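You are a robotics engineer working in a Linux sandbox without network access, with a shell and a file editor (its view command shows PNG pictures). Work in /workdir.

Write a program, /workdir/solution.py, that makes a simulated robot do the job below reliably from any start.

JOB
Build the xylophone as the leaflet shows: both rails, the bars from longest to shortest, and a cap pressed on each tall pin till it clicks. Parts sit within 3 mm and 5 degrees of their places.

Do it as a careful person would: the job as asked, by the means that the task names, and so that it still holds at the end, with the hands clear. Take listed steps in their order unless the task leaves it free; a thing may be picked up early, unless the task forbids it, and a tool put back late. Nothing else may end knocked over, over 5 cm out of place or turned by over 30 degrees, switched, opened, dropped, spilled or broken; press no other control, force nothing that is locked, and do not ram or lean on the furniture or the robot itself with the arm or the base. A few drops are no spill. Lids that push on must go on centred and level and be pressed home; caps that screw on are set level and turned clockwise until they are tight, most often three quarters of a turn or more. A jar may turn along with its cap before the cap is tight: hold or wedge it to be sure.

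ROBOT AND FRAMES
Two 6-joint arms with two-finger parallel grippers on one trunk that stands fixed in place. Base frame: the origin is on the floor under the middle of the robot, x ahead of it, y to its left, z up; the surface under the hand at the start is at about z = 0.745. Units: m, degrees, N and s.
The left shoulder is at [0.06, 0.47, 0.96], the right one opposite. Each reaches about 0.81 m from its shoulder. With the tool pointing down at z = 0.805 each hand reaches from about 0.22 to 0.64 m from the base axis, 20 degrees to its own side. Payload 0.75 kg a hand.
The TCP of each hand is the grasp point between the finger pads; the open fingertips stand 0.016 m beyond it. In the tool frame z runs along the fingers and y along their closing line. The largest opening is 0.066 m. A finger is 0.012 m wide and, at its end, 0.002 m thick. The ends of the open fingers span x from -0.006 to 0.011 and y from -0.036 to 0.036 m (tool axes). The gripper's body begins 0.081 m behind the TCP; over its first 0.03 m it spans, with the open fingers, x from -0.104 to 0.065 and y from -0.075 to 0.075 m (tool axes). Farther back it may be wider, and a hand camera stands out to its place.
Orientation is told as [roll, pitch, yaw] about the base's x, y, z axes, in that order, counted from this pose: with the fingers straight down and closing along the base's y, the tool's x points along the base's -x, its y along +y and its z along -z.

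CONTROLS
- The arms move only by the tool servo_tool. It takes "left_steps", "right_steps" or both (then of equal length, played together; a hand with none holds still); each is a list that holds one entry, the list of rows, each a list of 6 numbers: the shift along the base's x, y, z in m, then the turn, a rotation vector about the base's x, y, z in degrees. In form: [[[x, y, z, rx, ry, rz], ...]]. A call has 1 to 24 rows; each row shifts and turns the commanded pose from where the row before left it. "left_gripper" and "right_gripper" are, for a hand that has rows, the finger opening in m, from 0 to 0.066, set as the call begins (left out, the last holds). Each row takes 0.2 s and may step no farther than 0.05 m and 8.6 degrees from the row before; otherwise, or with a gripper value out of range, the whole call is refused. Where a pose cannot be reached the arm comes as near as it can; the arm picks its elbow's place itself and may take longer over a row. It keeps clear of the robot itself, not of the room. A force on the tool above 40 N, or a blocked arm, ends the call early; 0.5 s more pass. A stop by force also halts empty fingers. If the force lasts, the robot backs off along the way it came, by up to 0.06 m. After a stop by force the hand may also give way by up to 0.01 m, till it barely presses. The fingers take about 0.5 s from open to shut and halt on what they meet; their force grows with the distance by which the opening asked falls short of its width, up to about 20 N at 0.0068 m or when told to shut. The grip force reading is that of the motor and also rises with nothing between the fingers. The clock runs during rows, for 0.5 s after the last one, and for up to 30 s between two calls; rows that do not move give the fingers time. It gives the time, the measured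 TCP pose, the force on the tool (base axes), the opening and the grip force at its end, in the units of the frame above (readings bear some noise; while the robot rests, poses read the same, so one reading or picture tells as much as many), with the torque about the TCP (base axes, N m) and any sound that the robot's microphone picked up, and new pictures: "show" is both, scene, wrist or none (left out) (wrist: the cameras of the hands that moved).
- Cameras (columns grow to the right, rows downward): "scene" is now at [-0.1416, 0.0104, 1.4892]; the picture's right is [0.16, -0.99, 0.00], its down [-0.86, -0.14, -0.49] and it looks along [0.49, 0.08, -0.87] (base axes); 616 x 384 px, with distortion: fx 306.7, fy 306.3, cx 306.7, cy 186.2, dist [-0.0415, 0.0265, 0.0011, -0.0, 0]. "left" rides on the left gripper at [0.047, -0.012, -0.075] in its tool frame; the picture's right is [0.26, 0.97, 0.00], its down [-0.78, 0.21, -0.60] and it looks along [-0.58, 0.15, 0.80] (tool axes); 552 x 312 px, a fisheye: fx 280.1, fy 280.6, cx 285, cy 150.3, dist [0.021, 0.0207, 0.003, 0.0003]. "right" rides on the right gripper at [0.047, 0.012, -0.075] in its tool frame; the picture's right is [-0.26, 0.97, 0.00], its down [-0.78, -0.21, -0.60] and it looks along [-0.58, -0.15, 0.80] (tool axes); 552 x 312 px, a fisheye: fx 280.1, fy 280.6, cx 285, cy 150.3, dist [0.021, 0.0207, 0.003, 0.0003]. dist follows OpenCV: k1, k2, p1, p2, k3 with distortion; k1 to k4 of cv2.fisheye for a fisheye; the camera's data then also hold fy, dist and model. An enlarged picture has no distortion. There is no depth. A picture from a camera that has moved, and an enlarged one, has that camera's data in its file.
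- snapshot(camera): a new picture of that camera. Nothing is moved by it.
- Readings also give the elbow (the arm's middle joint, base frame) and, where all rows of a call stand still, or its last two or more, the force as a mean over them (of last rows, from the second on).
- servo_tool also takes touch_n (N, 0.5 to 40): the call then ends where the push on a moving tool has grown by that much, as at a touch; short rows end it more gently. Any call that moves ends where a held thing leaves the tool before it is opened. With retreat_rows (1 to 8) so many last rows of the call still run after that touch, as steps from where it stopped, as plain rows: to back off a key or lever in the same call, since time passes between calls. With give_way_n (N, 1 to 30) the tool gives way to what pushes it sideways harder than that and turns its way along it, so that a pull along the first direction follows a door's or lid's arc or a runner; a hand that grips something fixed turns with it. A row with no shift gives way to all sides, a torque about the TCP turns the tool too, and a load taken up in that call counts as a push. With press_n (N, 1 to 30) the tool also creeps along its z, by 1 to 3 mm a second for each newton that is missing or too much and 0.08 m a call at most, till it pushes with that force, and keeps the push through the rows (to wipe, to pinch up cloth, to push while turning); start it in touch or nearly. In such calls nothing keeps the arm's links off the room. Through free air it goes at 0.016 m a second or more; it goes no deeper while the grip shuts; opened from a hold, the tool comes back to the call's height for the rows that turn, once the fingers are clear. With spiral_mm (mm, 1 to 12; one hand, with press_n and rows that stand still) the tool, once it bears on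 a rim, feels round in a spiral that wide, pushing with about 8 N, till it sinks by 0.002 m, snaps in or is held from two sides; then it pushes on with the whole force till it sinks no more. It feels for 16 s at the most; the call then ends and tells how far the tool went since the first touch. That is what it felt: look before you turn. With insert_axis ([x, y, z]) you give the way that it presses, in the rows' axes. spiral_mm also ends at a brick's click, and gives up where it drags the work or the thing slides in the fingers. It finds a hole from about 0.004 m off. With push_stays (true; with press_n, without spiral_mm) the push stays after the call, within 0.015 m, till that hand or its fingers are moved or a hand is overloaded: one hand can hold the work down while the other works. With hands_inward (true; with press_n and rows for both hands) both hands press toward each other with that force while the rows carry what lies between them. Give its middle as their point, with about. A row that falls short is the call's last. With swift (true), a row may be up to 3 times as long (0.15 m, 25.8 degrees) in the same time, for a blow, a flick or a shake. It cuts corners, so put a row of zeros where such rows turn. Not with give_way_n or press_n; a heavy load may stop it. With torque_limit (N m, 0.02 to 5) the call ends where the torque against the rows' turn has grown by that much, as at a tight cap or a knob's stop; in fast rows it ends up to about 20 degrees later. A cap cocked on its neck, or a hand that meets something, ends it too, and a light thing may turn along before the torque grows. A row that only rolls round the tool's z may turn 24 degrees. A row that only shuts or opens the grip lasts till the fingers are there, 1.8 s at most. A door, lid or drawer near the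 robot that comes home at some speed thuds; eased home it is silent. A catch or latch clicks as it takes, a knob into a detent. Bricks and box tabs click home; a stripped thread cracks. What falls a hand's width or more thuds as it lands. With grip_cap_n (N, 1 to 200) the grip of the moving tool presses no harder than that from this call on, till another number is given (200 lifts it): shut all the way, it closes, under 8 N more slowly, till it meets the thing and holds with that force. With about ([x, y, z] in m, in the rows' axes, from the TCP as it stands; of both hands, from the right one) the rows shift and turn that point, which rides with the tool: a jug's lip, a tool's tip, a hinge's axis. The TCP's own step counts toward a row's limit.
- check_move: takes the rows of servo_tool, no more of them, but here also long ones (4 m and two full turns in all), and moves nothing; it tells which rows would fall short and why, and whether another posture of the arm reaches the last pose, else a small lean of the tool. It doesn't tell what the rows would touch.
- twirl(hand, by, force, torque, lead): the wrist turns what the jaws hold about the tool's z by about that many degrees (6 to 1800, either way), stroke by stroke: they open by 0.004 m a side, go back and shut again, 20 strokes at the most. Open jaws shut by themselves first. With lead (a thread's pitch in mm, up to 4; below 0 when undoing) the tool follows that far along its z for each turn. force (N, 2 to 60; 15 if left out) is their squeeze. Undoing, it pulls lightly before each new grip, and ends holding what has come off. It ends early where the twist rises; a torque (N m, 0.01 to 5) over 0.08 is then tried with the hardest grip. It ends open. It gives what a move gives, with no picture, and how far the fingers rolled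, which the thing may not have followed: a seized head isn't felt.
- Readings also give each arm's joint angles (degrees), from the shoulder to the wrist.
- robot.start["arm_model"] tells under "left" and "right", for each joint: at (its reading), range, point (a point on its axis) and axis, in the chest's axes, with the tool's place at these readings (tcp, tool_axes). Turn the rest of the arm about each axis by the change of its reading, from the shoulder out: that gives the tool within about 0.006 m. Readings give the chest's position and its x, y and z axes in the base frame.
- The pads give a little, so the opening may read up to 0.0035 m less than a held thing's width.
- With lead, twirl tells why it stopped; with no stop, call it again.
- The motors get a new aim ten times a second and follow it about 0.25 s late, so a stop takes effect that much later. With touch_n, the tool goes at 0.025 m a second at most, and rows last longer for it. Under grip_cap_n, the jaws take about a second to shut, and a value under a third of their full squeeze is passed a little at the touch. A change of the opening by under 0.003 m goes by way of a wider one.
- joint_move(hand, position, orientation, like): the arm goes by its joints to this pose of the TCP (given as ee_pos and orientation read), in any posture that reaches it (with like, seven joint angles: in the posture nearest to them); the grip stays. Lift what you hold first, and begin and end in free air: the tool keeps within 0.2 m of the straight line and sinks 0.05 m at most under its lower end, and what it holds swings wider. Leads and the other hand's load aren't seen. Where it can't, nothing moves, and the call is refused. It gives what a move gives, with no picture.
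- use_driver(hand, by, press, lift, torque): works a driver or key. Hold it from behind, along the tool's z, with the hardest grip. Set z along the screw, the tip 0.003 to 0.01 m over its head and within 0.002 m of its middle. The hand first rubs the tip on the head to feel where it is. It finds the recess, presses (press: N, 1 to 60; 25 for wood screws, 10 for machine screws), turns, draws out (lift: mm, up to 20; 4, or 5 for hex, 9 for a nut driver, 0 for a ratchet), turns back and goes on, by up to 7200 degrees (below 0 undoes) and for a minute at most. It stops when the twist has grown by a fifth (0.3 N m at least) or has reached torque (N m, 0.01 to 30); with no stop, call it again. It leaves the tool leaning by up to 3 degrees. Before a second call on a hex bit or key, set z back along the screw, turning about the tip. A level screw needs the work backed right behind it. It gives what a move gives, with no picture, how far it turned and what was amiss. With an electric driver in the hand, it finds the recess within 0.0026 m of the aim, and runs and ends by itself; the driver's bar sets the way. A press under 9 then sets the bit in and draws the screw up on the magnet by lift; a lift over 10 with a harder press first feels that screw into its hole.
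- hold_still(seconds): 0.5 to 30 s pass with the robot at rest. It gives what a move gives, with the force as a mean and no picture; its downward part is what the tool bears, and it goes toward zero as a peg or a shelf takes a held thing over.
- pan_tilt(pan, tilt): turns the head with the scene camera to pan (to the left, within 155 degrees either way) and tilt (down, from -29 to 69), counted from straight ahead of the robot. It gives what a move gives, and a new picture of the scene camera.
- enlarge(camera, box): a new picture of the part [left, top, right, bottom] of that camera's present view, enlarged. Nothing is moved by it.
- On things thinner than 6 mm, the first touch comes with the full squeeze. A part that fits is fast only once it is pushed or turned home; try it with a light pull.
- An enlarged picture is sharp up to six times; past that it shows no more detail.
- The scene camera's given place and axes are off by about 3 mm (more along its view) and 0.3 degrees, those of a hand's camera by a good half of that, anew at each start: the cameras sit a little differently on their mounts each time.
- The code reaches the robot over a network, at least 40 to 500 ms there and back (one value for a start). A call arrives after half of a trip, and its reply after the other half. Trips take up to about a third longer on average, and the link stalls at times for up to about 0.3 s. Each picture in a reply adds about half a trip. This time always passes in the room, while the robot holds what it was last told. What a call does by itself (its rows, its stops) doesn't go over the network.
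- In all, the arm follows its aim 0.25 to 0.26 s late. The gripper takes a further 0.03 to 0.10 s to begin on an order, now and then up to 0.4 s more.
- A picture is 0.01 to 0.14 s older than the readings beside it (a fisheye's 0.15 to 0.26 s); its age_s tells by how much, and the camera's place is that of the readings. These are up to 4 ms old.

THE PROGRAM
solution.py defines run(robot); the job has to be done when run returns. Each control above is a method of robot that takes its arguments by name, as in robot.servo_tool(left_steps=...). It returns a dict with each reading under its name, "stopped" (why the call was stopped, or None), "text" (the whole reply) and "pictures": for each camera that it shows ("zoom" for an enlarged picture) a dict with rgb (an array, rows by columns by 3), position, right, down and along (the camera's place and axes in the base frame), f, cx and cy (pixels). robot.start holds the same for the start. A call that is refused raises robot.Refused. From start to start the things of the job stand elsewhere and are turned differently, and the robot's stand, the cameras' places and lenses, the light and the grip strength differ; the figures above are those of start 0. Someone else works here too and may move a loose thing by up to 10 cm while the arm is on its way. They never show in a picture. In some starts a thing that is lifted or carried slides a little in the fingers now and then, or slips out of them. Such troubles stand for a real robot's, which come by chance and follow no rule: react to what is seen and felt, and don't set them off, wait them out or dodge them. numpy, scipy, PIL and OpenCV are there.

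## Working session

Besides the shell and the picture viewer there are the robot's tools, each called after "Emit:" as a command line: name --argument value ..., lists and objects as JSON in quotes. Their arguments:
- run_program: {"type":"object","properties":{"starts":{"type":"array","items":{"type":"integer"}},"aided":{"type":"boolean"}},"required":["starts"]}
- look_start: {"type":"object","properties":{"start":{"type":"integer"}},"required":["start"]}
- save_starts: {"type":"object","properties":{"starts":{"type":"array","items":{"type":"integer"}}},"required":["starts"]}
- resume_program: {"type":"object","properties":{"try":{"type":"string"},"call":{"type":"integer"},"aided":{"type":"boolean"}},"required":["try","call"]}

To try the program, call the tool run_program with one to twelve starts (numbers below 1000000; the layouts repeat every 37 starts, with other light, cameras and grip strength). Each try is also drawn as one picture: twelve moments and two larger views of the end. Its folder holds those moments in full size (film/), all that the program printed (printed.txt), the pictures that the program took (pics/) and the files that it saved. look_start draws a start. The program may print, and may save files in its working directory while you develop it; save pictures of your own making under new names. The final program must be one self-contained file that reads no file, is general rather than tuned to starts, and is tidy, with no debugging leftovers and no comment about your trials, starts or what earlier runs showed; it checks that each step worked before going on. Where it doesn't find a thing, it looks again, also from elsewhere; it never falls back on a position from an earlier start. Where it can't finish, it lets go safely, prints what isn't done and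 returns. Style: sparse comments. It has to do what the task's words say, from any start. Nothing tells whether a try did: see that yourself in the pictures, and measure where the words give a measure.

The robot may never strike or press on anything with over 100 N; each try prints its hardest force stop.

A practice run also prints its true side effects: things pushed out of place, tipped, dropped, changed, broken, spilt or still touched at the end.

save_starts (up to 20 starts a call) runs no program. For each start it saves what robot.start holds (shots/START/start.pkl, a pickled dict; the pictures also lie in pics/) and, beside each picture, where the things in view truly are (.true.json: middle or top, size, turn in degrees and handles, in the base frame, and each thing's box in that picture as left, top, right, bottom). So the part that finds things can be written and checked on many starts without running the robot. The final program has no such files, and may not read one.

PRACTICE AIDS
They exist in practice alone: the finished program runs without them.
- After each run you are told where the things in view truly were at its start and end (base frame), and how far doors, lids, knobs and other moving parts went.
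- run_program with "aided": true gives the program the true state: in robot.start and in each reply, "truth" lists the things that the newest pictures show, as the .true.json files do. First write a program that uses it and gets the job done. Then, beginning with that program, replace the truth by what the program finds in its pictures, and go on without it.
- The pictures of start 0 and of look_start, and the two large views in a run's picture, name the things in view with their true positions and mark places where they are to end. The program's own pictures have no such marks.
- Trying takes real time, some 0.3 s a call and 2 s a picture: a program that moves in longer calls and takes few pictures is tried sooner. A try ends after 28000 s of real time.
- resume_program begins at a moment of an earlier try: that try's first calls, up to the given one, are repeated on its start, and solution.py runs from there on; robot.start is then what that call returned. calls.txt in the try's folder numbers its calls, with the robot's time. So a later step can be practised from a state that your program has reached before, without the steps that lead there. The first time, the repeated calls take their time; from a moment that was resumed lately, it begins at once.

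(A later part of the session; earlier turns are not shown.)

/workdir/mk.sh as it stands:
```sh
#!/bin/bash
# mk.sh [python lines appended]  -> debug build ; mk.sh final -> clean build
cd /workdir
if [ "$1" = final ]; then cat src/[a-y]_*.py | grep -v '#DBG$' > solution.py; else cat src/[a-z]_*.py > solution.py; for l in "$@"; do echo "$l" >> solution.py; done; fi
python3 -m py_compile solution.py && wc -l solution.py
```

```bash
cd /workdir && sed -n 400,700p src/h_job.py; cat src/z_debug.py
```

```text
        self.park()
        for part in self.table.loose() if anew else ():
            part.T = None
        table, view = self.table, panorama(self.robot, 50)
        table.gain = view.balance(table.gain)
        if table.mat is None:
            table.first_look(view)
        view.T = shifted(view.told, table.head_error)
        table.look(view)
        say("survey", len(table.loose()), "loose;", len(table.caps), "caps", [p.name for p in table.rails + table.bars if p.T is None])  #DBG
        draw(view, "survey", (pose(), table.scenery()))  #DBG

    def look_around(self):
        """Searches the table with the hands' cameras, which see behind things, till the next part and all caps are found."""
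        table = self.table
        for x, y, azimuth in ((0.5, 0.1, -20), (0.5, 0.33, 0), (0.36, 0.12, -20), (0.36, 0.4, 30)):
            for arm in self.arms:
                self.calibrate(arm)
                self.travel(arm, pose([x, y * arm.side, 0.91], lean_rotation(azimuth * DEG * arm.side, 25 * DEG)), 0.06)
                view = arm.picture("wide")
                orient(table, arm, view)
                table.look(view, whole=False)
                say("look around", len(table.loose()), "loose;", len(table.caps), "caps")  #DBG
                draw(view, "around", (pose(), table.scenery()))  #DBG
                if table.wanted() and len(table.caps) > 7:
                    return

    def calibrate(self, arm):
        """Learns the arm's errors from looks at the kit in several postures."""
        if arm in self.calibrated:
            return
        seen = 0
        for x, y, z, azimuth, lean in ((0.45, 0.08, 0.9, 0, 30), (0.47, 0.14, 0.88, -100, 25), (0.43, 0.1, 0.88, 70, 20),
                                       (0.45, 0.12, 0.93, -40, 25), (0.45, 0.2, 0.93, 30, 25)):
            self.travel(arm, pose([x, y * arm.side, z], lean_rotation(azimuth * DEG * arm.side, lean * DEG)), 0.05)
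            view = arm.picture("wide")
            if not seen:
                arm.find_fingers(arm.picture("middle"))
                say("fingers", arm.eye[:3, 3] / MM)  #DBG
                view.T = arm.tool() @ arm.eye
            seen += orient(self.table, arm, view, coarse=True)
            if seen == 3:
                self.calibrated.append(arm)
                return
        raise Trouble(f"the {arm.name} hand's camera does not find the kit")

    def close_in(self, arm, T, aslant=False):
        """Lowers the open fingers to the pose T; aslant, along their own length."""
        back = -0.015 * T[:3, 2] if aslant else 0.01 * approach(T)
        arm.line(shifted(T, 1.2 * back), step=0.008)
        arm.settle(shifted(T, back), within=MM, tries=2)
        arm.line(T, step=0.005)
        say("  down", (arm.tool()[2, 3] - T[2, 3]) / MM, arm.force)  #DBG
        miss = arm.settle(T, within=0.9 * MM, tries=3 * (arm.tool()[2, 3] < T[2, 3] + 0.007))
        say("  at grip", miss / MM, offset(T, arm.tool()) * U)  #DBG
        if miss > 4.5 * MM or arm.tool()[2, 3] > T[2, 3] + 3.5 * MM:
            raise Trouble("the fingers are stopped on their way down")

    def pick(self, move):
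        """Grips the part; False if it lies otherwise than planned."""
        arm, part, grip = move.arm, move.part, move.grip
        cap, aim_at = part.kind == "cap", move.start @ grip["open"]
        self.travel(arm, shifted(aim_at, approach(aim_at) * HOVER), move.gap)
        room = self.table.ground(part).room(apply(aim_at, finger_points(move.gap)), 0.002)
        part.T = T = see_loose(self.table, arm, part, move.start)
        if cap:
            loose = part.on is None
            self.table.place_cap(part)
            if loose != (part.on is None):
                return False
        if cap and move.skewed:
            T = pose(part.middle() - EZ * CAP_H / 2, move.start[:3, :3])
        change, patience = offset(move.start, T), 1 + max(part.looks - 1, 0) / 2
        part.looks += 1
        if np.linalg.norm(change[:3]) > (0.006 if move.cost < 4 else 0.003) * patience or np.linalg.norm(change[3:]) > 7 * DEG * patience:
            return False
        q = arm.joints(T @ grip["open"])
        barred = self.table.ground(part).room(apply(T @ grip["open"], finger_points(move.gap)), 0.002) < min(room, 0) - 5 * MM
        if (barred or np.any((q < LOW) | (q > HIGH))) and part.looks < 4:
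            return False
        part.looks, T = 0, shifted(T, EZ * 1.5 * MM * (part.on is not None))
        self.close_in(arm, T @ grip["open"], aslant=part.toppled())
        for _ in range(2):
            arm.grip(0)
            say("  gripped", arm.gap / MM, offset(T @ grip["open"], arm.tool()) * U)  #DBG
            if -3.6 * MM < arm.gap - grip["width"] < (4 if move.skewed else 1.5) * MM:
                break
        else:
            arm.grip(move.gap)
            raise Trouble(f"the fingers missed {part.name}")
        held = inv(arm.tool()) @ T @ grip["open"] @ inv(grip["shut"])
        arm.part, arm.width, arm.held = part, arm.gap, shifted(held, EY * (inv(grip["shut"]) - held)[1, 3] * cap)
        return True

    def lift(self, move):
        """Raises the gripped part, after drawing it out from under the ends of the fitted bars."""
        arm, part, cap = move.arm, move.part, move.part.kind == "cap"
        eaves = Ground(self.table.floor * 0, [bar for bar in self.table.bars if bar.on is not None])
        body, shifts = apply(part.T, part.body), np.vstack([ring(0, 0, 0, r * MM) for r in range(0, 40, 3)])
        aside = shifts[np.argmin((eaves.height(body + shifts[:, None], 0.006) > body[:, 2].max() + 0.008).any(1))]
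        if aside.any():
            say("  aside", aside / MM)  #DBG
            arm.line(shifted(arm.tool(), 1.2 * aside + EZ * 0.004), step=0.004)
        arm.line(shifted(arm.tool(), approach(arm.tool()) * 0.02), step=0.007)
        if not (cap and move.skewed):
            view = arm.picture("close" if cap else "wide")
            see_held(arm, view)
            draw(view, "held", (gripped(arm), part.shapes))  #DBG

    def release(self, arm, extra):
        gap, arm.part = arm.width + extra, None
        arm.grip(gap)
        arm.line(shifted(arm.tool(), approach(arm.tool()) * HOVER), step=0.007)

    def put_down(self, move, look=True):
        arm, part = move.arm, move.part
        self.travel(arm, shifted(move.end, EZ * 0.016) @ inv(arm.held))
        if look:
            view = arm.picture("wide")
            if part.kind != "cap":
                see_held(arm, view)
            orient(self.table, arm, view)
        arm.line(shifted(move.end, EZ * 0.004) @ inv(arm.held), step=0.005)
        arm.line(move.end @ inv(arm.held), step=0.002, loaded=True)
        say("  put down", offset(move.end, gripped(arm)) * U)  #DBG
        if gripped(arm)[2, 3] > move.end[2, 3] + 0.012:
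            raise Trouble(f"{part.name} does not get down to the mat")
        self.release(arm, 0.012)
        part.T, part.sure = move.settled, True

    def mount(self, move):
        table, arm, part = self.table, move.arm, move.part
        checkpoint(self, move)  #DBG
        seating, arm.clicked = Seating(table, move), False
        if part.on is not None:
            seating.push_home()
        elif part.kind == "cap":
            self.travel(arm, shifted(seating.beside(), EZ * 0.006))
            seating.look(4)
            seating.one_hole()
        else:
            self.travel(arm, seating.stance(seating.rises[0] + CLEARANCE[part.kind]))
            seating.look(4)
            seating.two_holes()
        if part.kind == "cap":
            self.release(arm, 0.005)
            part.T, part.on, part.fast = seating.place(), seating.seat, True
        else:
            self.release(arm, 0.007)
            seating.check()
        shift = np.linalg.norm(apply(seating.base, table.base.body) - apply(table.base.T, table.base.body), axis=1).max()
        say("  base shift", shift / MM)  #DBG
        table.move_base(seating.base if shift > 0.004 else table.base.T)

    def draw_base_in(self):
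        """Pulls one end of the base a little nearer by a dowel, so that the far rail's seat comes into reach."""
        table, pull, options = self.table, -0.032 * EX, []
        for end in (-1, 1):
            knob = new_cap(table.base.T @ pose(dowel("walnut", end)))
            for arm, (ways, cost, starts, gaps) in Planner(table, self.arms, knob).here.items():
                far = np.linalg.norm(apply(table.base.T, dowel("maple", end)) - arm.shoulder)
                options.append((far + 0.005 * cost[0], arm, starts[0] @ ways[0]["open"], gaps[0]))
        self.pulls += 1
        if not options:
            raise Trouble("the base is out of reach")
        _, arm, T, gap = min(options, key=lambda option: option[0])
        self.calibrate(arm)
        self.travel(arm, shifted(T, EZ * HOVER), gap)
        T = see_base(table, arm, arm.picture("wide"), table.base.T, 4) @ inv(table.base.T) @ T
        self.close_in(arm, T)
        arm.grip(0)
        goal = shifted(T, pull)
        for _ in range(4):
            if apply(arm.tool(), PAD)[0] > apply(goal, PAD)[0] + 0.003:
                arm.line(goal, step=0.004)
                say("  pulled", offset(T, arm.tool()) * U, arm.gap / MM)  #DBG
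        arm.drive([arm.q])
        arm.width = arm.gap
        self.release(arm, 0.012)
        self.survey()

    def let_go(self, arm):
        """Lifts the hand clear, and lays down what it holds."""
        if arm.part is None and arm.gap < 0.01:
            arm.grip(0.014)
        if arm.tool()[2, 3] < MAT + 0.08:
            arm.line(shifted(arm.tool(), approach(arm.tool()) * 0.03), step=0.007)
        if arm.part:
            part = arm.part
            part.T = gripped(arm)
            move = arm.refusals < 2 and Planner(self.table, [arm], part).to_ground(arm)
            arm.refusals += 1
            if move:
                self.put_down(move, look=False)
            else:
                drop = self.table.ground(part).room(apply(part.T, part.body), 0)
                arm.line(shifted(arm.tool(), -EZ * drop), step=0.005, loaded=True)
                self.release(arm, 0.012)
            part.T = None
        arm.refusals = 0

    def next_move(self):
        table, arms, due = self.table, self.arms, self.table.wanted()
        if not due or due[0].kind == "cap":
            side = self.out[0].side if self.out else 1
            due.sort(key=lambda cap: (cap is not self.last, -side * cap.T[1, 3]))
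            return next(filter(None, (plan(table, arms, cap, table.seats_for(cap)) for cap in due)), None)
        for part in table.loose():
            if part is not due[0] and part.T.tobytes() not in self.cleared:
                move = in_the_way(table, arms, part) and plan(table, arms, part, table.seats_for(part), park=True)
                if move:
                    return move
                self.cleared.add(part.T.tobytes())
        if due[0] is table.rails[0] and self.pulls < 4 and not seat_in_reach(table, arms, due[0]):
            self.draw_base_in()
            return self.next_move()
        return plan(table, arms, due[0], table.seats_for(due[0]))

    def step(self, fresh):
        """One carry. If there is none to make though the table has just been looked at, the hands' cameras search."""
        table = self.table
        if len(table.caps) < 8 and table.to_fit() and self.searches < 2:
            # Once the bars are on, a cap behind the base is out of reach.
            table.ghosts, self.searches = [], self.searches + 1
            self.look_around()
        move = self.next_move()
        if move is None and fresh:
            for part in table.wanted():
                part.T = None
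            self.look_around()
            move = self.next_move()
        if move is None:
            table.ghosts = [] if fresh else table.ghosts
            raise Trouble("the next part is not found or not in reach")
        say("MOVE", move.part.name, describe(move))  #DBG
        self.calibrate(move.arm)
        self.last = move.part
        try:
            if self.pick(move):
                if move.part.on is None:
                    self.lift(move)
                self.put_down(move) if move.seat is None else self.mount(move)
        except Trouble:
            move.arm.mishaps.append((move.arm.tool(), 2.5))
            raise

    def retire(self):
        for arm in self.out:
            self.let_go(arm)
        self.park()

    def heed(self):
        """A pop tells that the cap nearest to the hand has come loose. True if there was one."""
        pops = [place for arm in self.arms for place in arm.pops]
        for place in pops:
            fast = [cap for cap in self.table.caps if cap.fast]
            if fast:
                min(fast, key=lambda cap: np.linalg.norm(cap.middle() - place)).fast = False
        for arm in self.arms:
            arm.pops = []
        return bool(pops)

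    def build(self):
        """Works till a last look shows the kit built, or till many steps in a row have brought it no further."""
        table, stale, idle = self.table, self.table.mat is None, 0
        fewest = table.steps_left()
        while idle < 16:
            try:
                stale = self.heed() or stale or not table.steps_left()
                if stale:
                    self.retire()
                    self.survey(anew=idle > 7)
                    if not table.steps_left():
                        break
                checkpoint(self)  #DBG
                self.step(stale)
                stale = False
            except Exception as trouble:
                say("TROUBLE", trouble if isinstance(trouble, Trouble) else traceback.format_exc())  #DBG
                print(f"Looking again: {trouble}")
                stale, idle = True, idle + 1
            idle = 0 if table.steps_left() < fewest else idle + 1
            fewest = min(fewest, table.steps_left())
        for _ in range(4):
            try:
                self.retire()
                break
            except Exception as trouble:
                print(f"While drawing back: {trouble}")
        say("FAILED" if table.undone() else "DONE", table.undone())  #DBG
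        print("Not fitted: " + ", ".join(table.undone()) if table.undone() else "The xylophone is built.")


def run(robot):
    Job(robot).build()


import pickle, time, os, traceback, copy
U = np.r_[[1000] * 3, [1 / DEG] * 3]
LOGF = None; NPIC = [0]; CALLS = [0, 0.0]; RESUME = None; STOP = None; DRAW = True
def fmt(x):
    if isinstance(x, np.ndarray): return '[' + ' '.join('%.1f' % v for v in x.ravel()) + ']'
    if isinstance(x, dict): return ' '.join('%s:%.2f' % (str(k)[:3], v) for k, v in sorted(x.items()))
    return '%.2f' % x if isinstance(x, float) else str(x)
def say(*a):
    if LOGF: LOGF.write(' '.join(map(fmt, a)) + '\n'); LOGF.flush()
def draw(view, tag, *items):
    if not DRAW or not LOGF: return
    im = view.rgb.copy(); view = copy.copy(view); view.backdrop = view.backdrop * 0
    for it, col in zip(items, [(255, 0, 255), (0, 255, 255), (255, 255, 0)]):
        C = inv(view.T) @ it[0]
        for kind, X, n, w in outline(view, C, it[1], it[2] if len(it) > 2 else (), step=4):
            u = np.round(view.pixels(apply(C, X))).astype(int); im[u[:, 1], u[:, 0]] = col
    NPIC[0] += 1; cv2.putText(im, '%d %s' % (NPIC[0], tag), (3, im.shape[0] - 6), 0, 0.6, (255, 255, 0), 2)
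    cv2.imwrite('d%03d.jpg' % NPIC[0], im[..., ::-1], [1, 90]); say('  pic', NPIC[0], tag)
def keep(tag, view, *more):
    more = [dict(eye=m.eye, gap=m.gap, tool=m.tool(), held=m.held) if isinstance(m, Arm) else m for m in more]
    if LOGF: pickle.dump(dict(rgb=view.rgb, f=view.f, c=view.c, T=view.T, hidden=np.packbits(view.hidden > 0), more=more), open('%s%03d.pkl' % (tag, NPIC[0] + 1), 'wb'))
def trace(tag, arm, lag, loaded):
    if LOGF: open('lead.txt', 'a').write(' '.join([tag, arm.name, str(CALLS[0]), str(int(loaded))] + ['%.2f' % v for v in np.r_[lag / DEG, arm.q / DEG, arm.force]]) + '\n')
def describe(m):
    G = m.grip['shut']; sk = rotvec(m.grip['open'][:3, :3] @ G[:3, :3].T) / DEG; lean = np.degrees(np.arctan2(G[0, 2], -G[2, 2])); u = apply(G, PAD)
    return '%s from %.3f,%.3f,%.3f t%.0f %s u%.0f z%.0f l%.0f c%.0f gap%.0f call%d t%.0f' % (m.arm.name, *m.start[:3, 3], m.part.tilt() / DEG, 'to seat' if m.seat is not None else 'to %.2f,%.2f,%.0f' % (*m.end[:2, 3], heading(m.end[:, 0]) / DEG), u[0] * 1000, u[2] * 1000, lean, m.cost, m.gap * 1000, *CALLS) + (' skew%.0f,%.0f' % (sk[2], sk[0]) if abs(sk).max() > 1 else '')
class Counted:
    def __init__(s, robot): s.r = robot; s.start = robot.start; s.Refused = robot.Refused
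    def __getattr__(s, name):
        f = getattr(s.r, name)
        def call(*a, **k):
            CALLS[0] += 1; reply = f(*a, **k); CALLS[1] = reply.get('clock', CALLS[1]); return reply
        return call
class Saver(pickle.Pickler):
    def persistent_id(s, o):
        if isinstance(o, Counted): return 'robot'
        if isinstance(o, type) and o.__name__ in ('Job', 'Arm', 'Table', 'Part', 'Move'): return o.__name__
def checkpoint(job, move=None):
    import gzip
    if globals().pop('SKIP', False): return
    job.pending = move
    if LOGF:
        with gzip.open('state%04d.gz' % CALLS[0], 'wb', 1) as f: Saver(f).dump(job)
    job.pending = None
    if move is None and STOP and STOP(job): job.park(); raise SystemExit('stop')
def load(path, robot):
    import gzip
    class Loader(pickle.Unpickler):
        def persistent_load(s, k): return robot if k == 'robot' else globals()[k]
    return Loader(gzip.open(path)).load()
def dropper(chance, seed=0):
    real, done, rng = Job.drive_to, set(), []
    def drive_to(self, arm, T, gap=None):
        if not rng: rng.append(np.random.default_rng(seed + int(abs(self.robot.start['left_ee_pos'][0] * 1e4 + int(np.asarray(self.robot.start['pictures']['scene']['rgb']).sum())))))
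        part = arm.part
        if part and not arm.refusals:
            key = part.name + str(len(self.table.free_pins()))
            if key not in done and (done.add(key) or rng[0].random() < chance[part.kind]):
                way = route(arm, T, self.table.ground(part)); k = rng[0].integers(1, len(way) + 1)
                arm.drive(way[:k]); say('DROP', part.name, k, len(way), gripped(arm)[:3, 3] * 1000); arm.part = part.T = None
                arm.drive([arm.q] * 3, gap=min(arm.width + 0.012, 0.06)); raise Trouble('test drop')
        return real(self, arm, T, gap)
    Job.drive_to = drive_to
real_run = run
def run(robot):
    global LOGF
    LOGF = open('log.txt', 'w'); robot = Counted(robot); t0 = time.time()
    try:
        if RESUME:
            CALLS[0] = int(RESUME[-7:-3]); job = load(RESUME, robot)
            if getattr(job, 'pending', None):
                first, move = job.step, job.pending
                def once(fresh): del job.step; job.mount(move)
                job.step = once; job.pending = None
                globals()['SKIP'] = True
            job.build()
        else: real_run(robot)
    except SystemExit as e: say('EXIT', e); print('exit', e)
    except Exception: say(traceback.format_exc()); print(traceback.format_exc()[-600:])
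    say('END calls', CALLS[0], 'clock', CALLS[1], 'real', time.time() - t0, 'cpu', time.process_time()); LOGF.close()
```

```bash
cd /workdir && ./mk.sh
```

```text
2305 solution.py
```

Emit:
run_program --starts '[98,297,303,100,133,299,61,260,266,307,312,313]'

```text
start 98: the program ran to its end; ended at 1150 s after 673 calls; force stops 0; side effects: none; picture: runs/041_start98/film.png
truly, at the start (base frame, m): xylophone base middle [0.535, -0.02, 0.772], turned -90.0 degrees; walnut pin rail middle [0.365, -0.02, 0.776], turned -90.0 degrees; maple pin rail middle [0.302, -0.095, 0.771], turned -95.0 degrees; longest padauk bar middle [0.613, 0.361, 0.762], turned 103.0 degrees; second padauk bar middle [0.481, 0.276, 0.762], turned -90.0 degrees; third padauk bar middle [0.373, 0.409, 0.751], turned 179.0 degrees; fourth padauk bar middle [0.424, 0.269, 0.762], turned -90.0 degrees; fifth padauk bar middle [0.538, -0.305, 0.762], turned -90.0 degrees; sixth padauk bar middle [0.424, -0.302, 0.762], turned -90.0 degrees; seventh padauk bar middle [0.595, -0.298, 0.762], turned -90.0 degrees; shortest padauk bar middle [0.357, -0.428, 0.76], turned -21.0 degrees; pin cap middle [0.409, -0.034, 0.763], turned -31.0 degrees; pin cap middle [0.334, 0.165, 0.763], turned -54.0 degrees; pin cap middle [0.526, 0.353, 0.763], turned -157.0 degrees; pin cap middle [0.525, 0.272, 0.763], turned 171.0 degrees; pin cap middle [0.647, -0.128, 0.752], turned -28.0 degrees
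truly, at the end (base frame, m): xylophone base middle [0.533, -0.021, 0.772], turned -91.0 degrees; walnut pin rail middle [0.491, -0.021, 0.794], turned -88.0 degrees; maple pin rail middle [0.574, -0.021, 0.789], turned -94.0 degrees; longest padauk bar middle [0.534, 0.125, 0.8], turned 180.0 degrees; second padauk bar middle [0.533, 0.083, 0.8], turned -1.0 degrees; third padauk bar middle [0.533, 0.041, 0.8], turned 0.0 degrees; fourth padauk bar middle [0.532, -0.001, 0.8], turned 0.0 degrees; fifth padauk bar middle [0.531, -0.042, 0.8], turned 180.0 degrees; sixth padauk bar middle [0.531, -0.084, 0.8], turned -180.0 degrees; seventh padauk bar middle [0.53, -0.126, 0.8], turned -180.0 degrees; shortest padauk bar middle [0.53, -0.168, 0.8], turned -180.0 degrees; pin cap middle [0.493, -0.084, 0.813], turned -19.0 degrees; pin cap middle [0.489, 0.042, 0.813], turned -124.0 degrees; pin cap middle [0.486, 0.126, 0.813], turned 163.0 degrees; pin cap middle [0.487, 0.084, 0.813], turned 170.0 degrees; pin cap middle [0.49, 0.0, 0.813], turned -20.0 degrees
Looking again: the part slipped out of the fingers
Looking again: a cap is not where it was
The xylophone is built.

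start 297: the program ran to its end; ended at 1077 s after 739 calls; force stops 0; side effects: none; picture: runs/041_start297/film.png
truly, at the start (base frame, m): xylophone base middle [0.585, 0.13, 0.772], turned -90.0 degrees; walnut pin rail middle [0.419, 0.101, 0.776], turned -86.0 degrees; maple pin rail middle [0.324, 0.131, 0.754], turned -89.0 degrees; longest padauk bar middle [0.665, 0.426, 0.762], turned 77.0 degrees; second padauk bar middle [0.531, 0.426, 0.762], turned -90.0 degrees; third padauk bar middle [0.588, 0.423, 0.762], turned -90.0 degrees; fourth padauk bar middle [0.44, 0.542, 0.76], turned 122.0 degrees; fifth padauk bar middle [0.599, -0.173, 0.762], turned 97.0 degrees; sixth padauk bar middle [0.474, -0.152, 0.762], turned -90.0 degrees; seventh padauk bar middle [0.652, -0.169, 0.762], turned -94.0 degrees; shortest padauk bar middle [0.531, -0.144, 0.762], turned -90.0 degrees; pin cap middle [0.718, 0.224, 0.752], turned 91.0 degrees; pin cap middle [0.433, 0.309, 0.763], turned 11.0 degrees; pin cap middle [0.367, 0.529, 0.763], turned 28.0 degrees; pin cap middle [0.515, -0.291, 0.752], turned 47.0 degrees; pin cap middle [0.423, -0.194, 0.763], turned -26.0 degrees
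truly, at the end (base frame, m): xylophone base middle [0.557, 0.128, 0.772], turned -87.0 degrees; walnut pin rail middle [0.516, 0.126, 0.794], turned -84.0 degrees; maple pin rail middle [0.598, 0.131, 0.789], turned -90.0 degrees; longest padauk bar middle [0.548, 0.275, 0.8], turned 3.0 degrees; second padauk bar middle [0.55, 0.233, 0.8], turned -178.0 degrees; third padauk bar middle [0.553, 0.191, 0.8], turned 3.0 degrees; fourth padauk bar middle [0.555, 0.15, 0.8], turned 3.0 degrees; fifth padauk bar middle [0.558, 0.107, 0.8], turned 3.0 degrees; sixth padauk bar middle [0.56, 0.065, 0.8], turned -177.0 degrees; seventh padauk bar middle [0.563, 0.024, 0.8], turned -176.0 degrees; shortest padauk bar middle [0.565, -0.019, 0.8], turned -177.0 degrees; pin cap middle [0.518, 0.105, 0.813], turned -132.0 degrees; pin cap middle [0.513, 0.147, 0.813], turned -6.0 degrees; pin cap middle [0.509, 0.189, 0.813], turned -19.0 degrees; pin cap middle [0.505, 0.231, 0.813], turned -3.0 degrees; pin cap middle [0.531, -0.02, 0.813], turned 1.0 degrees
The xylophone is built.

start 303: the program ran to its end; ended at 1147 s after 751 calls; force stops 0; side effects: none; picture: runs/041_start303/film.png
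truly, at the start (base frame, m): xylophone base middle [0.531, 0.005, 0.772], turned -89.0 degrees; walnut pin rail middle [0.361, 0.001, 0.776], turned -89.0 degrees; maple pin rail middle [0.414, 0.002, 0.771], turned -89.0 degrees; longest padauk bar middle [0.56, 0.252, 0.762], turned 4.0 degrees; second padauk bar middle [0.489, 0.381, 0.762], turned -75.0 degrees; third padauk bar middle [0.355, 0.404, 0.762], turned -100.0 degrees; fourth padauk bar middle [0.413, 0.291, 0.762], turned -89.0 degrees; fifth padauk bar middle [0.535, -0.336, 0.762], turned -91.0 degrees; sixth padauk bar middle [0.426, -0.28, 0.762], turned -89.0 degrees; seventh padauk bar middle [0.597, -0.272, 0.762], turned -89.0 degrees; shortest padauk bar middle [0.294, -0.314, 0.757], turned -89.0 degrees; pin cap middle [0.625, 0.074, 0.763], turned -36.0 degrees; pin cap middle [0.314, -0.036, 0.763], turned 32.0 degrees; pin cap middle [0.29, 0.449, 0.752], turned -42.0 degrees; pin cap middle [0.278, 0.34, 0.752], turned -21.0 degrees; pin cap middle [0.475, -0.439, 0.752], turned 60.0 degrees
truly, at the end (base frame, m): xylophone base middle [0.527, 0.004, 0.772], turned -89.0 degrees; walnut pin rail middle [0.486, 0.003, 0.794], turned -86.0 degrees; maple pin rail middle [0.568, 0.005, 0.789], turned -92.0 degrees; longest padauk bar middle [0.524, 0.151, 0.8], turned 1.0 degrees; second padauk bar middle [0.525, 0.108, 0.8], turned -179.0 degrees; third padauk bar middle [0.526, 0.067, 0.8], turned -179.0 degrees; fourth padauk bar middle [0.527, 0.025, 0.8], turned 2.0 degrees; fifth padauk bar middle [0.528, -0.018, 0.8], turned -178.0 degrees; sixth padauk bar middle [0.529, -0.059, 0.8], turned -179.0 degrees; seventh padauk bar middle [0.381, -0.151, 0.762], turned 1.0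 degrees; shortest padauk bar middle [0.294, -0.314, 0.757], turned -89.0 degrees; pin cap middle [0.314, 0.029, 0.763], turned 33.0 degrees; pin cap middle [0.314, -0.036, 0.763], turned 32.0 degrees; pin cap middle [0.29, 0.449, 0.752], turned -42.0 degrees; pin cap middle [0.278, 0.34, 0.752], turned -21.0 degrees; pin cap middle [0.475, -0.439, 0.752], turned 60.0 degrees
Looking again: the fingers are stopped on their way down
Looking again: the fingers are stopped on their way down
Looking again: the fingers are stopped on their way down
Looking again: the fingers are stopped on their way down
Looking again: the fingers are stopped on their way down
Looking again: the fingers are stopped on their way down
Looking again: the fingers are stopped on their way down
Looking again: the fingers are stopped on their way down
Looking again: the fingers are stopped on their way down
Looking again: the fingers are stopped on their way down
Looking again: the fingers are stopped on their way down
Looking again: the fingers are stopped on their way down
Looking again: the fingers are stopped on their way down
Looking again: the fingers are stopped on their way down
Looking again: the fingers are stopped on their way down
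Looking again: the fingers are stopped on their way down
Looking again: the fingers are stopped on their way down
Looking again: the fingers are stopped on their way down
Looking again: the fingers are stopped on their way down
Looking again: bar 7 has slid in the fingers too far for the arm's reach
Looking again: the fingers are stopped on their way down
Looking again: the fingers are stopped on their way down
Looking again: the fingers are stopped on their way down
Not fitted: bar 7, bar 8, 8 of the caps

start 100: the program ran to its end; ended at 966 s after 610 calls; force stops 0; side effects: none; picture: runs/041_start100/film.png
truly, at the start (base frame, m): xylophone base middle [0.535, -0.02, 0.772], turned -90.0 degrees; walnut pin rail middle [0.365, -0.065, 0.776], turned -97.0 degrees; maple pin rail middle [0.435, -0.007, 0.771], turned 88.0 degrees; longest padauk bar middle [0.595, 0.28, 0.762], turned -90.0 degrees; second padauk bar middle [0.315, 0.265, 0.762], turned -83.0 degrees; third padauk bar middle [0.538, 0.273, 0.762], turned -90.0 degrees; fourth padauk bar middle [0.437, 0.303, 0.762], turned -150.0 degrees; fifth padauk bar middle [0.574, -0.362, 0.762], turned 163.0 degrees; sixth padauk bar middle [0.424, -0.302, 0.762], turned -90.0 degrees; seventh padauk bar middle [0.695, -0.293, 0.757], turned -178.0 degrees; shortest padauk bar middle [0.352, -0.446, 0.751], turned -10.0 degrees; pin cap middle [0.493, 0.2, 0.763], turned -26.0 degrees; pin cap middle [0.305, 0.068, 0.763], turned 17.0 degrees; pin cap middle [0.292, 0.107, 0.752], turned -82.0 degrees; pin cap middle [0.361, 0.165, 0.763], turned -80.0 degrees; pin cap middle [0.485, -0.289, 0.763], turned -133.0 degrees
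truly, at the end (base frame, m): xylophone base middle [0.534, -0.02, 0.772], turned -90.0 degrees; walnut pin rail middle [0.492, -0.019, 0.794], turned -87.0 degrees; maple pin rail middle [0.575, -0.02, 0.789], turned 87.0 degrees; longest padauk bar middle [0.534, 0.127, 0.8], turned -1.0 degrees; second padauk bar middle [0.534, 0.085, 0.8], turned 179.0 degrees; third padauk bar middle [0.534, 0.043, 0.8], turned 179.0 degrees; fourth padauk bar middle [0.534, 0.001, 0.8], turned 179.0 degrees; fifth padauk bar middle [0.533, -0.04, 0.8], turned 180.0 degrees; sixth padauk bar middle [0.533, -0.082, 0.8], turned 180.0 degrees; seventh padauk bar middle [0.533, -0.124, 0.8], turned 178.0 degrees; shortest padauk bar middle [0.533, -0.167, 0.8], turned -180.0 degrees; pin cap middle [0.485, 0.128, 0.813], turned -26.0 degrees; pin cap middle [0.491, 0.002, 0.813], turned -133.0 degrees; pin cap middle [0.489, 0.044, 0.813], turned 99.0 degrees; pin cap middle [0.487, 0.086, 0.813], turned -120.0 degrees; pin cap middle [0.495, -0.082, 0.813], turned 166.0 degrees
Looking again: the fingers are stopped on their way down
The xylophone is built.

start 133: the program ran to its end; ended at 413 s after 220 calls; force stops 0; side effects: none; picture: runs/041_start133/film.png
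truly, at the start (base frame, m): xylophone base middle [0.585, 0.08, 0.772], turned -90.0 degrees; walnut pin rail middle [0.38, 0.025, 0.776], turned -92.0 degrees; maple pin rail middle [0.468, 0.08, 0.771], turned -90.0 degrees; longest padauk bar middle [0.679, 0.463, 0.762], turned 67.0 degrees; second padauk bar middle [0.531, 0.376, 0.762], turned -90.0 degrees; third padauk bar middle [0.588, 0.373, 0.762], turned -90.0 degrees; fourth padauk bar middle [0.474, 0.369, 0.762], turned -90.0 degrees; fifth padauk bar middle [0.615, -0.269, 0.762], turned -106.0 degrees; sixth padauk bar middle [0.4, -0.239, 0.762], turned 179.0 degrees; seventh padauk bar middle [0.687, -0.131, 0.762], turned 90.0 degrees; shortest padauk bar middle [0.531, -0.194, 0.762], turned -90.0 degrees; pin cap middle [0.415, 0.09, 0.763], turned -109.0 degrees; pin cap middle [0.488, 0.472, 0.763], turned -99.0 degrees; pin cap middle [0.553, 0.498, 0.752], turned -67.0 degrees; pin cap middle [0.458, 0.494, 0.752], turned -134.0 degrees; pin cap middle [0.371, -0.349, 0.752], turned 79.0 degrees
truly, at the end (base frame, m): xylophone base middle [0.565, 0.085, 0.772], turned -85.0 degrees; walnut pin rail middle [0.38, 0.025, 0.776], turned -92.0 degrees; maple pin rail middle [0.448, 0.112, 0.765], turned 90.0 degrees; longest padauk bar middle [0.679, 0.463, 0.762], turned 67.0 degrees; second padauk bar middle [0.531, 0.376, 0.762], turned -90.0 degrees; third padauk bar middle [0.588, 0.373, 0.762], turned -90.0 degrees; fourth padauk bar middle [0.474, 0.369, 0.762], turned -90.0 degrees; fifth padauk bar middle [0.615, -0.269, 0.762], turned -105.0 degrees; sixth padauk bar middle [0.4, -0.239, 0.762], turned 179.0 degrees; seventh padauk bar middle [0.687, -0.131, 0.762],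 turned 90.0 degrees; shortest padauk bar middle [0.531, -0.194, 0.762], turned -90.0 degrees; pin cap middle [0.414, 0.087, 0.763], turned -111.0 degrees; pin cap middle [0.488, 0.472, 0.763], turned -99.0 degrees; pin cap middle [0.553, 0.498, 0.752], turned -67.0 degrees; pin cap middle [0.458, 0.494, 0.752], turned -134.0 degrees; pin cap middle [0.371, -0.349, 0.752], turned 79.0 degrees
Not fitted: the maple rail, the walnut rail, bar 1, bar 2, bar 3, bar 4, bar 5, bar 6, bar 7, bar 8, 8 of the caps

start 299: the program ran to its end; ended at 1029 s after 715 calls; force stops 0; side effects: none; picture: runs/041_start299/film.png
truly, at the start (base frame, m): xylophone base middle [0.592, 0.022, 0.772], turned -91.0 degrees; walnut pin rail middle [0.422, 0.025, 0.776], turned -91.0 degrees; maple pin rail middle [0.475, 0.024, 0.771], turned -91.0 degrees; longest padauk bar middle [0.378, 0.38, 0.762], turned -109.0 degrees; second padauk bar middle [0.543, 0.32, 0.762], turned -91.0 degrees; third padauk bar middle [0.598, 0.363, 0.762], turned 88.0 degrees; fourth padauk bar middle [0.485, 0.313, 0.762], turned -91.0 degrees; fifth padauk bar middle [0.376, -0.354, 0.762], turned 104.0 degrees; sixth padauk bar middle [0.585, -0.388, 0.759], turned -11.0 degrees; seventh padauk bar middle [0.717, -0.258, 0.759], turned 17.0 degrees; shortest padauk bar middle [0.523, -0.271, 0.762], turned 118.0 degrees; pin cap middle [0.339, -0.045, 0.752], turned 1.0 degrees; pin cap middle [0.506, 0.414, 0.763], turned 164.0 degrees; pin cap middle [0.699, 0.284, 0.763], turned 27.0 degrees; pin cap middle [0.376, 0.112, 0.763], turned 21.0 degrees; pin cap middle [0.445, -0.256, 0.763], turned 97.0 degrees
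truly, at the end (base frame, m): xylophone base middle [0.568, 0.029, 0.772], turned -85.0 degrees; walnut pin rail middle [0.527, 0.025, 0.794], turned -82.0 degrees; maple pin rail middle [0.609, 0.032, 0.789], turned -88.0 degrees; longest padauk bar middle [0.555, 0.175, 0.8], turned -175.0 degrees; second padauk bar middle [0.559, 0.133, 0.8], turned 5.0 degrees; third padauk bar middle [0.562, 0.092, 0.8], turned -175.0 degrees; fourth padauk bar middle [0.566, 0.05, 0.8], turned 6.0 degrees; fifth padauk bar middle [0.569, 0.008, 0.8], turned 5.0 degrees; sixth padauk bar middle [0.573, -0.034, 0.8], turned 5.0 degrees; seventh padauk bar middle [0.576, -0.077, 0.8], turned 5.0 degrees; shortest padauk bar middle [0.58, -0.118, 0.8], turned 5.0 degrees; pin cap middle [0.535, -0.038, 0.813], turned -113.0 degrees; pin cap middle [0.507, 0.171, 0.813], turned 99.0 degrees; pin cap middle [0.513, 0.129, 0.813], turned 13.0 degrees; pin cap middle [0.518, 0.087, 0.813], turned 123.0 degrees; pin cap middle [0.541, -0.079, 0.813], turned 32.0 degrees
Looking again: the base is not where it was
Looking again: a cap is not where it was
The xylophone is built.

start 61: the program ran to its end; ended at 887 s after 636 calls; force stops 1, the hardest at 40 N; side effects: none; picture: runs/041_start61/film.png
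truly, at the start (base frame, m): xylophone base middle [0.535, -0.02, 0.772], turned -90.0 degrees; walnut pin rail middle [0.365, -0.02, 0.776], turned -90.0 degrees; maple pin rail middle [0.302, -0.095, 0.771], turned -95.0 degrees; longest padauk bar middle [0.613, 0.361, 0.762], turned 103.0 degrees; second padauk bar middle [0.481, 0.276, 0.762], turned -90.0 degrees; third padauk bar middle [0.373, 0.409, 0.751], turned 179.0 degrees; fourth padauk bar middle [0.424, 0.269, 0.762], turned -90.0 degrees; fifth padauk bar middle [0.538, -0.305, 0.762], turned -90.0 degrees; sixth padauk bar middle [0.424, -0.302, 0.762], turned -90.0 degrees; seventh padauk bar middle [0.595, -0.298, 0.762], turned -90.0 degrees; shortest padauk bar middle [0.357, -0.428, 0.76], turned -21.0 degrees; pin cap middle [0.409, -0.034, 0.763], turned -31.0 degrees; pin cap middle [0.334, 0.165, 0.763], turned -54.0 degrees; pin cap middle [0.526, 0.353, 0.763], turned -157.0 degrees; pin cap middle [0.525, 0.272, 0.763], turned 171.0 degrees; pin cap middle [0.287, -0.288, 0.752], turned -96.0 degrees
truly, at the end (base frame, m): xylophone base middle [0.529, -0.023, 0.772], turned -91.0 degrees; walnut pin rail middle [0.487, -0.022, 0.794], turned -88.0 degrees; maple pin rail middle [0.571, -0.024, 0.789], turned -94.0 degrees; longest padauk bar middle [0.531, 0.123, 0.8], turned 179.0 degrees; second padauk bar middle [0.53, 0.082, 0.8], turned -1.0 degrees; third padauk bar middle [0.529, 0.04, 0.8], turned -1.0 degrees; fourth padauk bar middle [0.529, -0.003, 0.8], turned -1.0 degrees; fifth padauk bar middle [0.528, -0.044, 0.8], turned 179.0 degrees; sixth padauk bar middle [0.528, -0.086, 0.8], turned 179.0 degrees; seventh padauk bar middle [0.527, -0.128, 0.8], turned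 179.0 degrees; shortest padauk bar middle [0.527, -0.17, 0.8], turned 179.0 degrees; pin cap middle [0.488, -0.043, 0.813], turned -102.0 degrees; pin cap middle [0.485, 0.041, 0.813], turned -5.0 degrees; pin cap middle [0.482, 0.125, 0.813], turned 171.0 degrees; pin cap middle [0.483, 0.083, 0.813], turned 157.0 degrees; pin cap middle [0.486, -0.001, 0.813], turned 17.0 degrees
Looking again: the fingers are stopped on their way down
Looking again: a cap is not where it was
The xylophone is built.

start 260: the program ran to its end; ended at 1347 s after 766 calls; force stops 2, the hardest at 40 N; side effects: none; picture: runs/041_start260/film.png
truly, at the start (base frame, m): xylophone base middle [0.585, 0.13, 0.772], turned -90.0 degrees; walnut pin rail middle [0.419, 0.101, 0.776], turned -86.0 degrees; maple pin rail middle [0.324, 0.131, 0.754], turned -89.0 degrees; longest padauk bar middle [0.665, 0.426, 0.762], turned 77.0 degrees; second padauk bar middle [0.531, 0.426, 0.762], turned -90.0 degrees; third padauk bar middle [0.588, 0.423, 0.762], turned -90.0 degrees; fourth padauk bar middle [0.44, 0.542, 0.76], turned 122.0 degrees; fifth padauk bar middle [0.599, -0.173, 0.762], turned 97.0 degrees; sixth padauk bar middle [0.474, -0.152, 0.762], turned -90.0 degrees; seventh padauk bar middle [0.652, -0.169, 0.762], turned -94.0 degrees; shortest padauk bar middle [0.531, -0.144, 0.762], turned -90.0 degrees; pin cap middle [0.718, 0.224, 0.752], turned 91.0 degrees; pin cap middle [0.433, 0.309, 0.763], turned 11.0 degrees; pin cap middle [0.367, 0.529, 0.763], turned 28.0 degrees; pin cap middle [0.515, -0.291, 0.752], turned 47.0 degrees; pin cap middle [0.423, -0.194, 0.763], turned -26.0 degrees
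truly, at the end (base frame, m): xylophone base middle [0.56, 0.134, 0.772], turned -84.0 degrees; walnut pin rail middle [0.519, 0.13, 0.794], turned -81.0 degrees; maple pin rail middle [0.601, 0.138, 0.789], turned 93.0 degrees; longest padauk bar middle [0.544, 0.28, 0.8], turned -175.0 degrees; second padauk bar middle [0.549, 0.238, 0.8], turned 5.0 degrees; third padauk bar middle [0.553, 0.196, 0.8], turned 6.0 degrees; fourth padauk bar middle [0.557, 0.154, 0.8], turned 5.0 degrees; fifth padauk bar middle [0.562, 0.113, 0.8], turned 6.0 degrees; sixth padauk bar middle [0.566, 0.071, 0.8], turned -174.0 degrees; seventh padauk bar middle [0.571, 0.03, 0.8], turned -174.0 degrees; shortest padauk bar middle [0.575, -0.012, 0.8], turned -175.0 degrees; pin cap middle [0.522, 0.109, 0.813], turned -62.0 degrees; pin cap middle [0.516, 0.151, 0.813], turned 6.0 degrees; pin cap middle [0.509, 0.192, 0.813], turned 14.0 degrees; pin cap middle [0.503, 0.234, 0.813], turned 80.0 degrees; pin cap middle [0.542, -0.015, 0.813], turned 4.0 degrees
Looking again: bar 6 is not where it was
The xylophone is built.

start 266: the program ran to its end; ended at 889 s after 604 calls; force stops 0; side effects: none; picture: runs/041_start266/film.png
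truly, at the start (base frame, m): xylophone base middle [0.531, 0.005, 0.772], turned -89.0 degrees; walnut pin rail middle [0.361, 0.001, 0.776], turned -89.0 degrees; maple pin rail middle [0.414, 0.002, 0.771], turned -89.0 degrees; longest padauk bar middle [0.56, 0.252, 0.762], turned 4.0 degrees; second padauk bar middle [0.489, 0.381, 0.762], turned -75.0 degrees; third padauk bar middle [0.355, 0.404, 0.762], turned -100.0 degrees; fourth padauk bar middle [0.413, 0.291, 0.762], turned -89.0 degrees; fifth padauk bar middle [0.535, -0.336, 0.762], turned -91.0 degrees; sixth padauk bar middle [0.426, -0.28, 0.762], turned -89.0 degrees; seventh padauk bar middle [0.597, -0.272, 0.762], turned -89.0 degrees; shortest padauk bar middle [0.294, -0.314, 0.757], turned -89.0 degrees; pin cap middle [0.625, 0.074, 0.763], turned -36.0 degrees; pin cap middle [0.314, -0.036, 0.763], turned 32.0 degrees; pin cap middle [0.29, 0.449, 0.752], turned -42.0 degrees; pin cap middle [0.278, 0.34, 0.752], turned -21.0 degrees; pin cap middle [0.484, -0.361, 0.763], turned -96.0 degrees
truly, at the end (base frame, m): xylophone base middle [0.53, 0.004, 0.772], turned -89.0 degrees; walnut pin rail middle [0.489, 0.003, 0.794], turned -86.0 degrees; maple pin rail middle [0.572, 0.005, 0.789], turned -92.0 degrees; longest padauk bar middle [0.527, 0.151, 0.8], turned 2.0 degrees; second padauk bar middle [0.528, 0.108, 0.8], turned -179.0 degrees; third padauk bar middle [0.529, 0.066, 0.8], turned -179.0 degrees; fourth padauk bar middle [0.53, 0.025, 0.8], turned -178.0 degrees; fifth padauk bar middle [0.531, -0.017, 0.8], turned -179.0 degrees; sixth padauk bar middle [0.531, -0.058, 0.8], turned -179.0 degrees; seventh padauk bar middle [0.533, -0.1, 0.8], turned -179.0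 degrees; shortest padauk bar middle [0.534, -0.142, 0.8], turned 1.0 degrees; pin cap middle [0.485, 0.066, 0.813], turned -174.0 degrees; pin cap middle [0.488, 0.024, 0.813], turned 164.0 degrees; pin cap middle [0.479, 0.15, 0.813], turned 122.0 degrees; pin cap middle [0.482, 0.108, 0.813], turned 162.0 degrees; pin cap middle [0.493, -0.06, 0.813], turned -145.0 degrees
The xylophone is built.

start 307: the program ran to its end; ended at 1019 s after 638 calls; force stops 0; side effects: none; picture: runs/041_start307/film.png
truly, at the start (base frame, m): xylophone base middle [0.555, -0.026, 0.772], turned -96.0 degrees; walnut pin rail middle [0.365, -0.02, 0.776], turned -90.0 degrees; maple pin rail middle [0.418, -0.02, 0.771], turned -90.0 degrees; longest padauk bar middle [0.292, 0.228, 0.758], turned 90.0 degrees; second padauk bar middle [0.481, 0.276, 0.762], turned -90.0 degrees; third padauk bar middle [0.551, 0.308, 0.762], turned 87.0 degrees; fourth padauk bar middle [0.357, 0.261, 0.762], turned 89.0 degrees; fifth padauk bar middle [0.538, -0.305, 0.762], turned -90.0 degrees; sixth padauk bar middle [0.457, -0.445, 0.751], turned -3.0 degrees; seventh padauk bar middle [0.584, -0.335, 0.762], turned -84.0 degrees; shortest padauk bar middle [0.426, -0.264, 0.762], turned 92.0 degrees; pin cap middle [0.306, -0.013, 0.763], turned -41.0 degrees; pin cap middle [0.479, 0.429, 0.752], turned -148.0 degrees; pin cap middle [0.382, 0.377, 0.763], turned -14.0 degrees; pin cap middle [0.611, 0.292, 0.763], turned -105.0 degrees; pin cap middle [0.336, -0.314, 0.763], turned -83.0 degrees
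truly, at the end (base frame, m): xylophone base middle [0.555, -0.026, 0.772], turned -96.0 degrees; walnut pin rail middle [0.513, -0.022, 0.794], turned -93.0 degrees; maple pin rail middle [0.596, -0.031, 0.789], turned -99.0 degrees; longest padauk bar middle [0.57, 0.119, 0.8], turned 174.0 degrees; second padauk bar middle [0.566, 0.078, 0.8], turned -6.0 degrees; third padauk bar middle [0.561, 0.036, 0.8], turned 173.0 degrees; fourth padauk bar middle [0.556, -0.005, 0.8], turned 174.0 degrees; fifth padauk bar middle [0.552, -0.047, 0.8], turned 175.0 degrees; sixth padauk bar middle [0.547, -0.089, 0.8], turned 174.0 degrees; seventh padauk bar middle [0.542, -0.131, 0.8], turned 174.0 degrees; shortest padauk bar middle [0.538, -0.173, 0.8], turned -5.0 degrees; pin cap middle [0.514, -0.001, 0.813], turned -117.0 degrees; pin cap middle [0.519, 0.083, 0.813], turned 106.0 degrees; pin cap middle [0.517, 0.041, 0.813], turned -20.0 degrees; pin cap middle [0.522, 0.125, 0.813], turned -101.0 degrees; pin cap middle [0.507, -0.127, 0.813], turned -159.0 degrees
Looking again: the fingers missed bar 1
The xylophone is built.

start 312: the program ran to its end; ended at 1090 s after 735 calls; force stops 0; side effects: none; picture: runs/041_start312/film.png
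truly, at the start (base frame, m): xylophone base middle [0.535, 0.003, 0.772], turned -90.0 degrees; walnut pin rail middle [0.365, 0.004, 0.776], turned -90.0 degrees; maple pin rail middle [0.418, 0.003, 0.771], turned -90.0 degrees; longest padauk bar middle [0.346, 0.383, 0.762], turned 87.0 degrees; second padauk bar middle [0.483, 0.299, 0.762], turned -90.0 degrees; third padauk bar middle [0.599, 0.411, 0.76], turned -165.0 degrees; fourth padauk bar middle [0.426, 0.292, 0.762], turned -90.0 degrees; fifth padauk bar middle [0.537, -0.282, 0.762], turned -90.0 degrees; sixth padauk bar middle [0.291, -0.274, 0.759], turned -86.0 degrees; seventh padauk bar middle [0.637, -0.31, 0.762], turned -55.0 degrees; shortest padauk bar middle [0.48, -0.271, 0.762], turned -90.0 degrees; pin cap middle [0.639, 0.205, 0.763], turned -149.0 degrees; pin cap middle [0.609, 0.279, 0.763], turned 36.0 degrees; pin cap middle [0.265, 0.36, 0.752], turned -93.0 degrees; pin cap middle [0.317, 0.004, 0.763], turned 162.0 degrees; pin cap middle [0.289, -0.378, 0.752], turned -100.0 degrees
truly, at the end (base frame, m): xylophone base middle [0.534, 0.002, 0.772], turned -90.0 degrees; walnut pin rail middle [0.492, 0.003, 0.794], turned -88.0 degrees; maple pin rail middle [0.575, 0.002, 0.789], turned -93.0 degrees; longest padauk bar middle [0.535, 0.15, 0.8], turned 179.0 degrees; second padauk bar middle [0.535, 0.108, 0.8], turned -1.0 degrees; third padauk bar middle [0.535, 0.065, 0.8], turned -1.0 degrees; fourth padauk bar middle [0.534, 0.024, 0.8], turned 0.0 degrees; fifth padauk bar middle [0.534, -0.018, 0.8], turned 180.0 degrees; sixth padauk bar middle [0.533, -0.061, 0.8], turned 180.0 degrees; seventh padauk bar middle [0.533, -0.103, 0.8], turned -1.0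 degrees; shortest padauk bar middle [0.533, -0.144, 0.8], turned 179.0 degrees; pin cap middle [0.488, 0.108, 0.813], turned -128.0 degrees; pin cap middle [0.49, 0.066, 0.813], turned 38.0 degrees; pin cap middle [0.497, -0.102, 0.813], turned 119.0 degrees; pin cap middle [0.486, 0.15, 0.813], turned -55.0 degrees; pin cap middle [0.493, -0.018, 0.813], turned 71.0 degrees
Looking again: the part slipped out of the fingers
Looking again: a cap is not where it was
Looking again: the next part is not found or not in reach
Looking again: the next part is not found or not in reach
The xylophone is built.

start 313: the program ran to its end; ended at 982 s after 667 calls; force stops 0; side effects: none; picture: runs/041_start313/film.png
truly, at the start (base frame, m): xylophone base middle [0.535, -0.02, 0.772], turned -90.0 degrees; walnut pin rail middle [0.365, -0.02, 0.776], turned -90.0 degrees; maple pin rail middle [0.418, -0.02, 0.771], turned -90.0 degrees; longest padauk bar middle [0.602, 0.323, 0.762], turned 92.0 degrees; second padauk bar middle [0.481, 0.276, 0.762], turned -90.0 degrees; third padauk bar middle [0.294, 0.388, 0.758], turned -99.0 degrees; fourth padauk bar middle [0.424, 0.269, 0.762], turned -90.0 degrees; fifth padauk bar middle [0.538, -0.305, 0.762], turned -90.0 degrees; sixth padauk bar middle [0.424, -0.302, 0.762], turned -90.0 degrees; seventh padauk bar middle [0.382, -0.434, 0.759], turned -165.0 degrees; shortest padauk bar middle [0.481, -0.294, 0.762], turned -90.0 degrees; pin cap middle [0.67, 0.12, 0.752], turned 37.0 degrees; pin cap middle [0.291, 0.126, 0.752], turned 51.0 degrees; pin cap middle [0.331, 0.242, 0.763], turned 165.0 degrees; pin cap middle [0.309, -0.302, 0.763], turned -84.0 degrees; pin cap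 middle [0.346, -0.339, 0.763], turned 115.0 degrees
truly, at the end (base frame, m): xylophone base middle [0.533, -0.021, 0.772], turned -90.0 degrees; walnut pin rail middle [0.491, -0.021, 0.794], turned -88.0 degrees; maple pin rail middle [0.574, -0.021, 0.789], turned -93.0 degrees; longest padauk bar middle [0.534, 0.126, 0.8], turned -180.0 degrees; second padauk bar middle [0.534, 0.084, 0.8], turned -180.0 degrees; third padauk bar middle [0.534, 0.042, 0.8], turned 0.0 degrees; fourth padauk bar middle [0.533, 0.001, 0.8], turned 0.0 degrees; fifth padauk bar middle [0.533, -0.041, 0.8], turned -180.0 degrees; sixth padauk bar middle [0.533, -0.084, 0.8], turned -180.0 degrees; seventh padauk bar middle [0.533, -0.125, 0.8], turned 0.0 degrees; shortest padauk bar middle [0.532, -0.168, 0.8], turned -180.0 degrees; pin cap middle [0.489, 0.042, 0.813], turned -35.0 degrees; pin cap middle [0.494, -0.084, 0.813], turned 172.0 degrees; pin cap middle [0.487, 0.084, 0.813], turned 105.0 degrees; pin cap middle [0.485, 0.126, 0.813], turned 168.0 degrees; pin cap middle [0.497, -0.168, 0.813], turned -6.0 degrees
Looking again: a cap is not where it was
The xylophone is built.
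```

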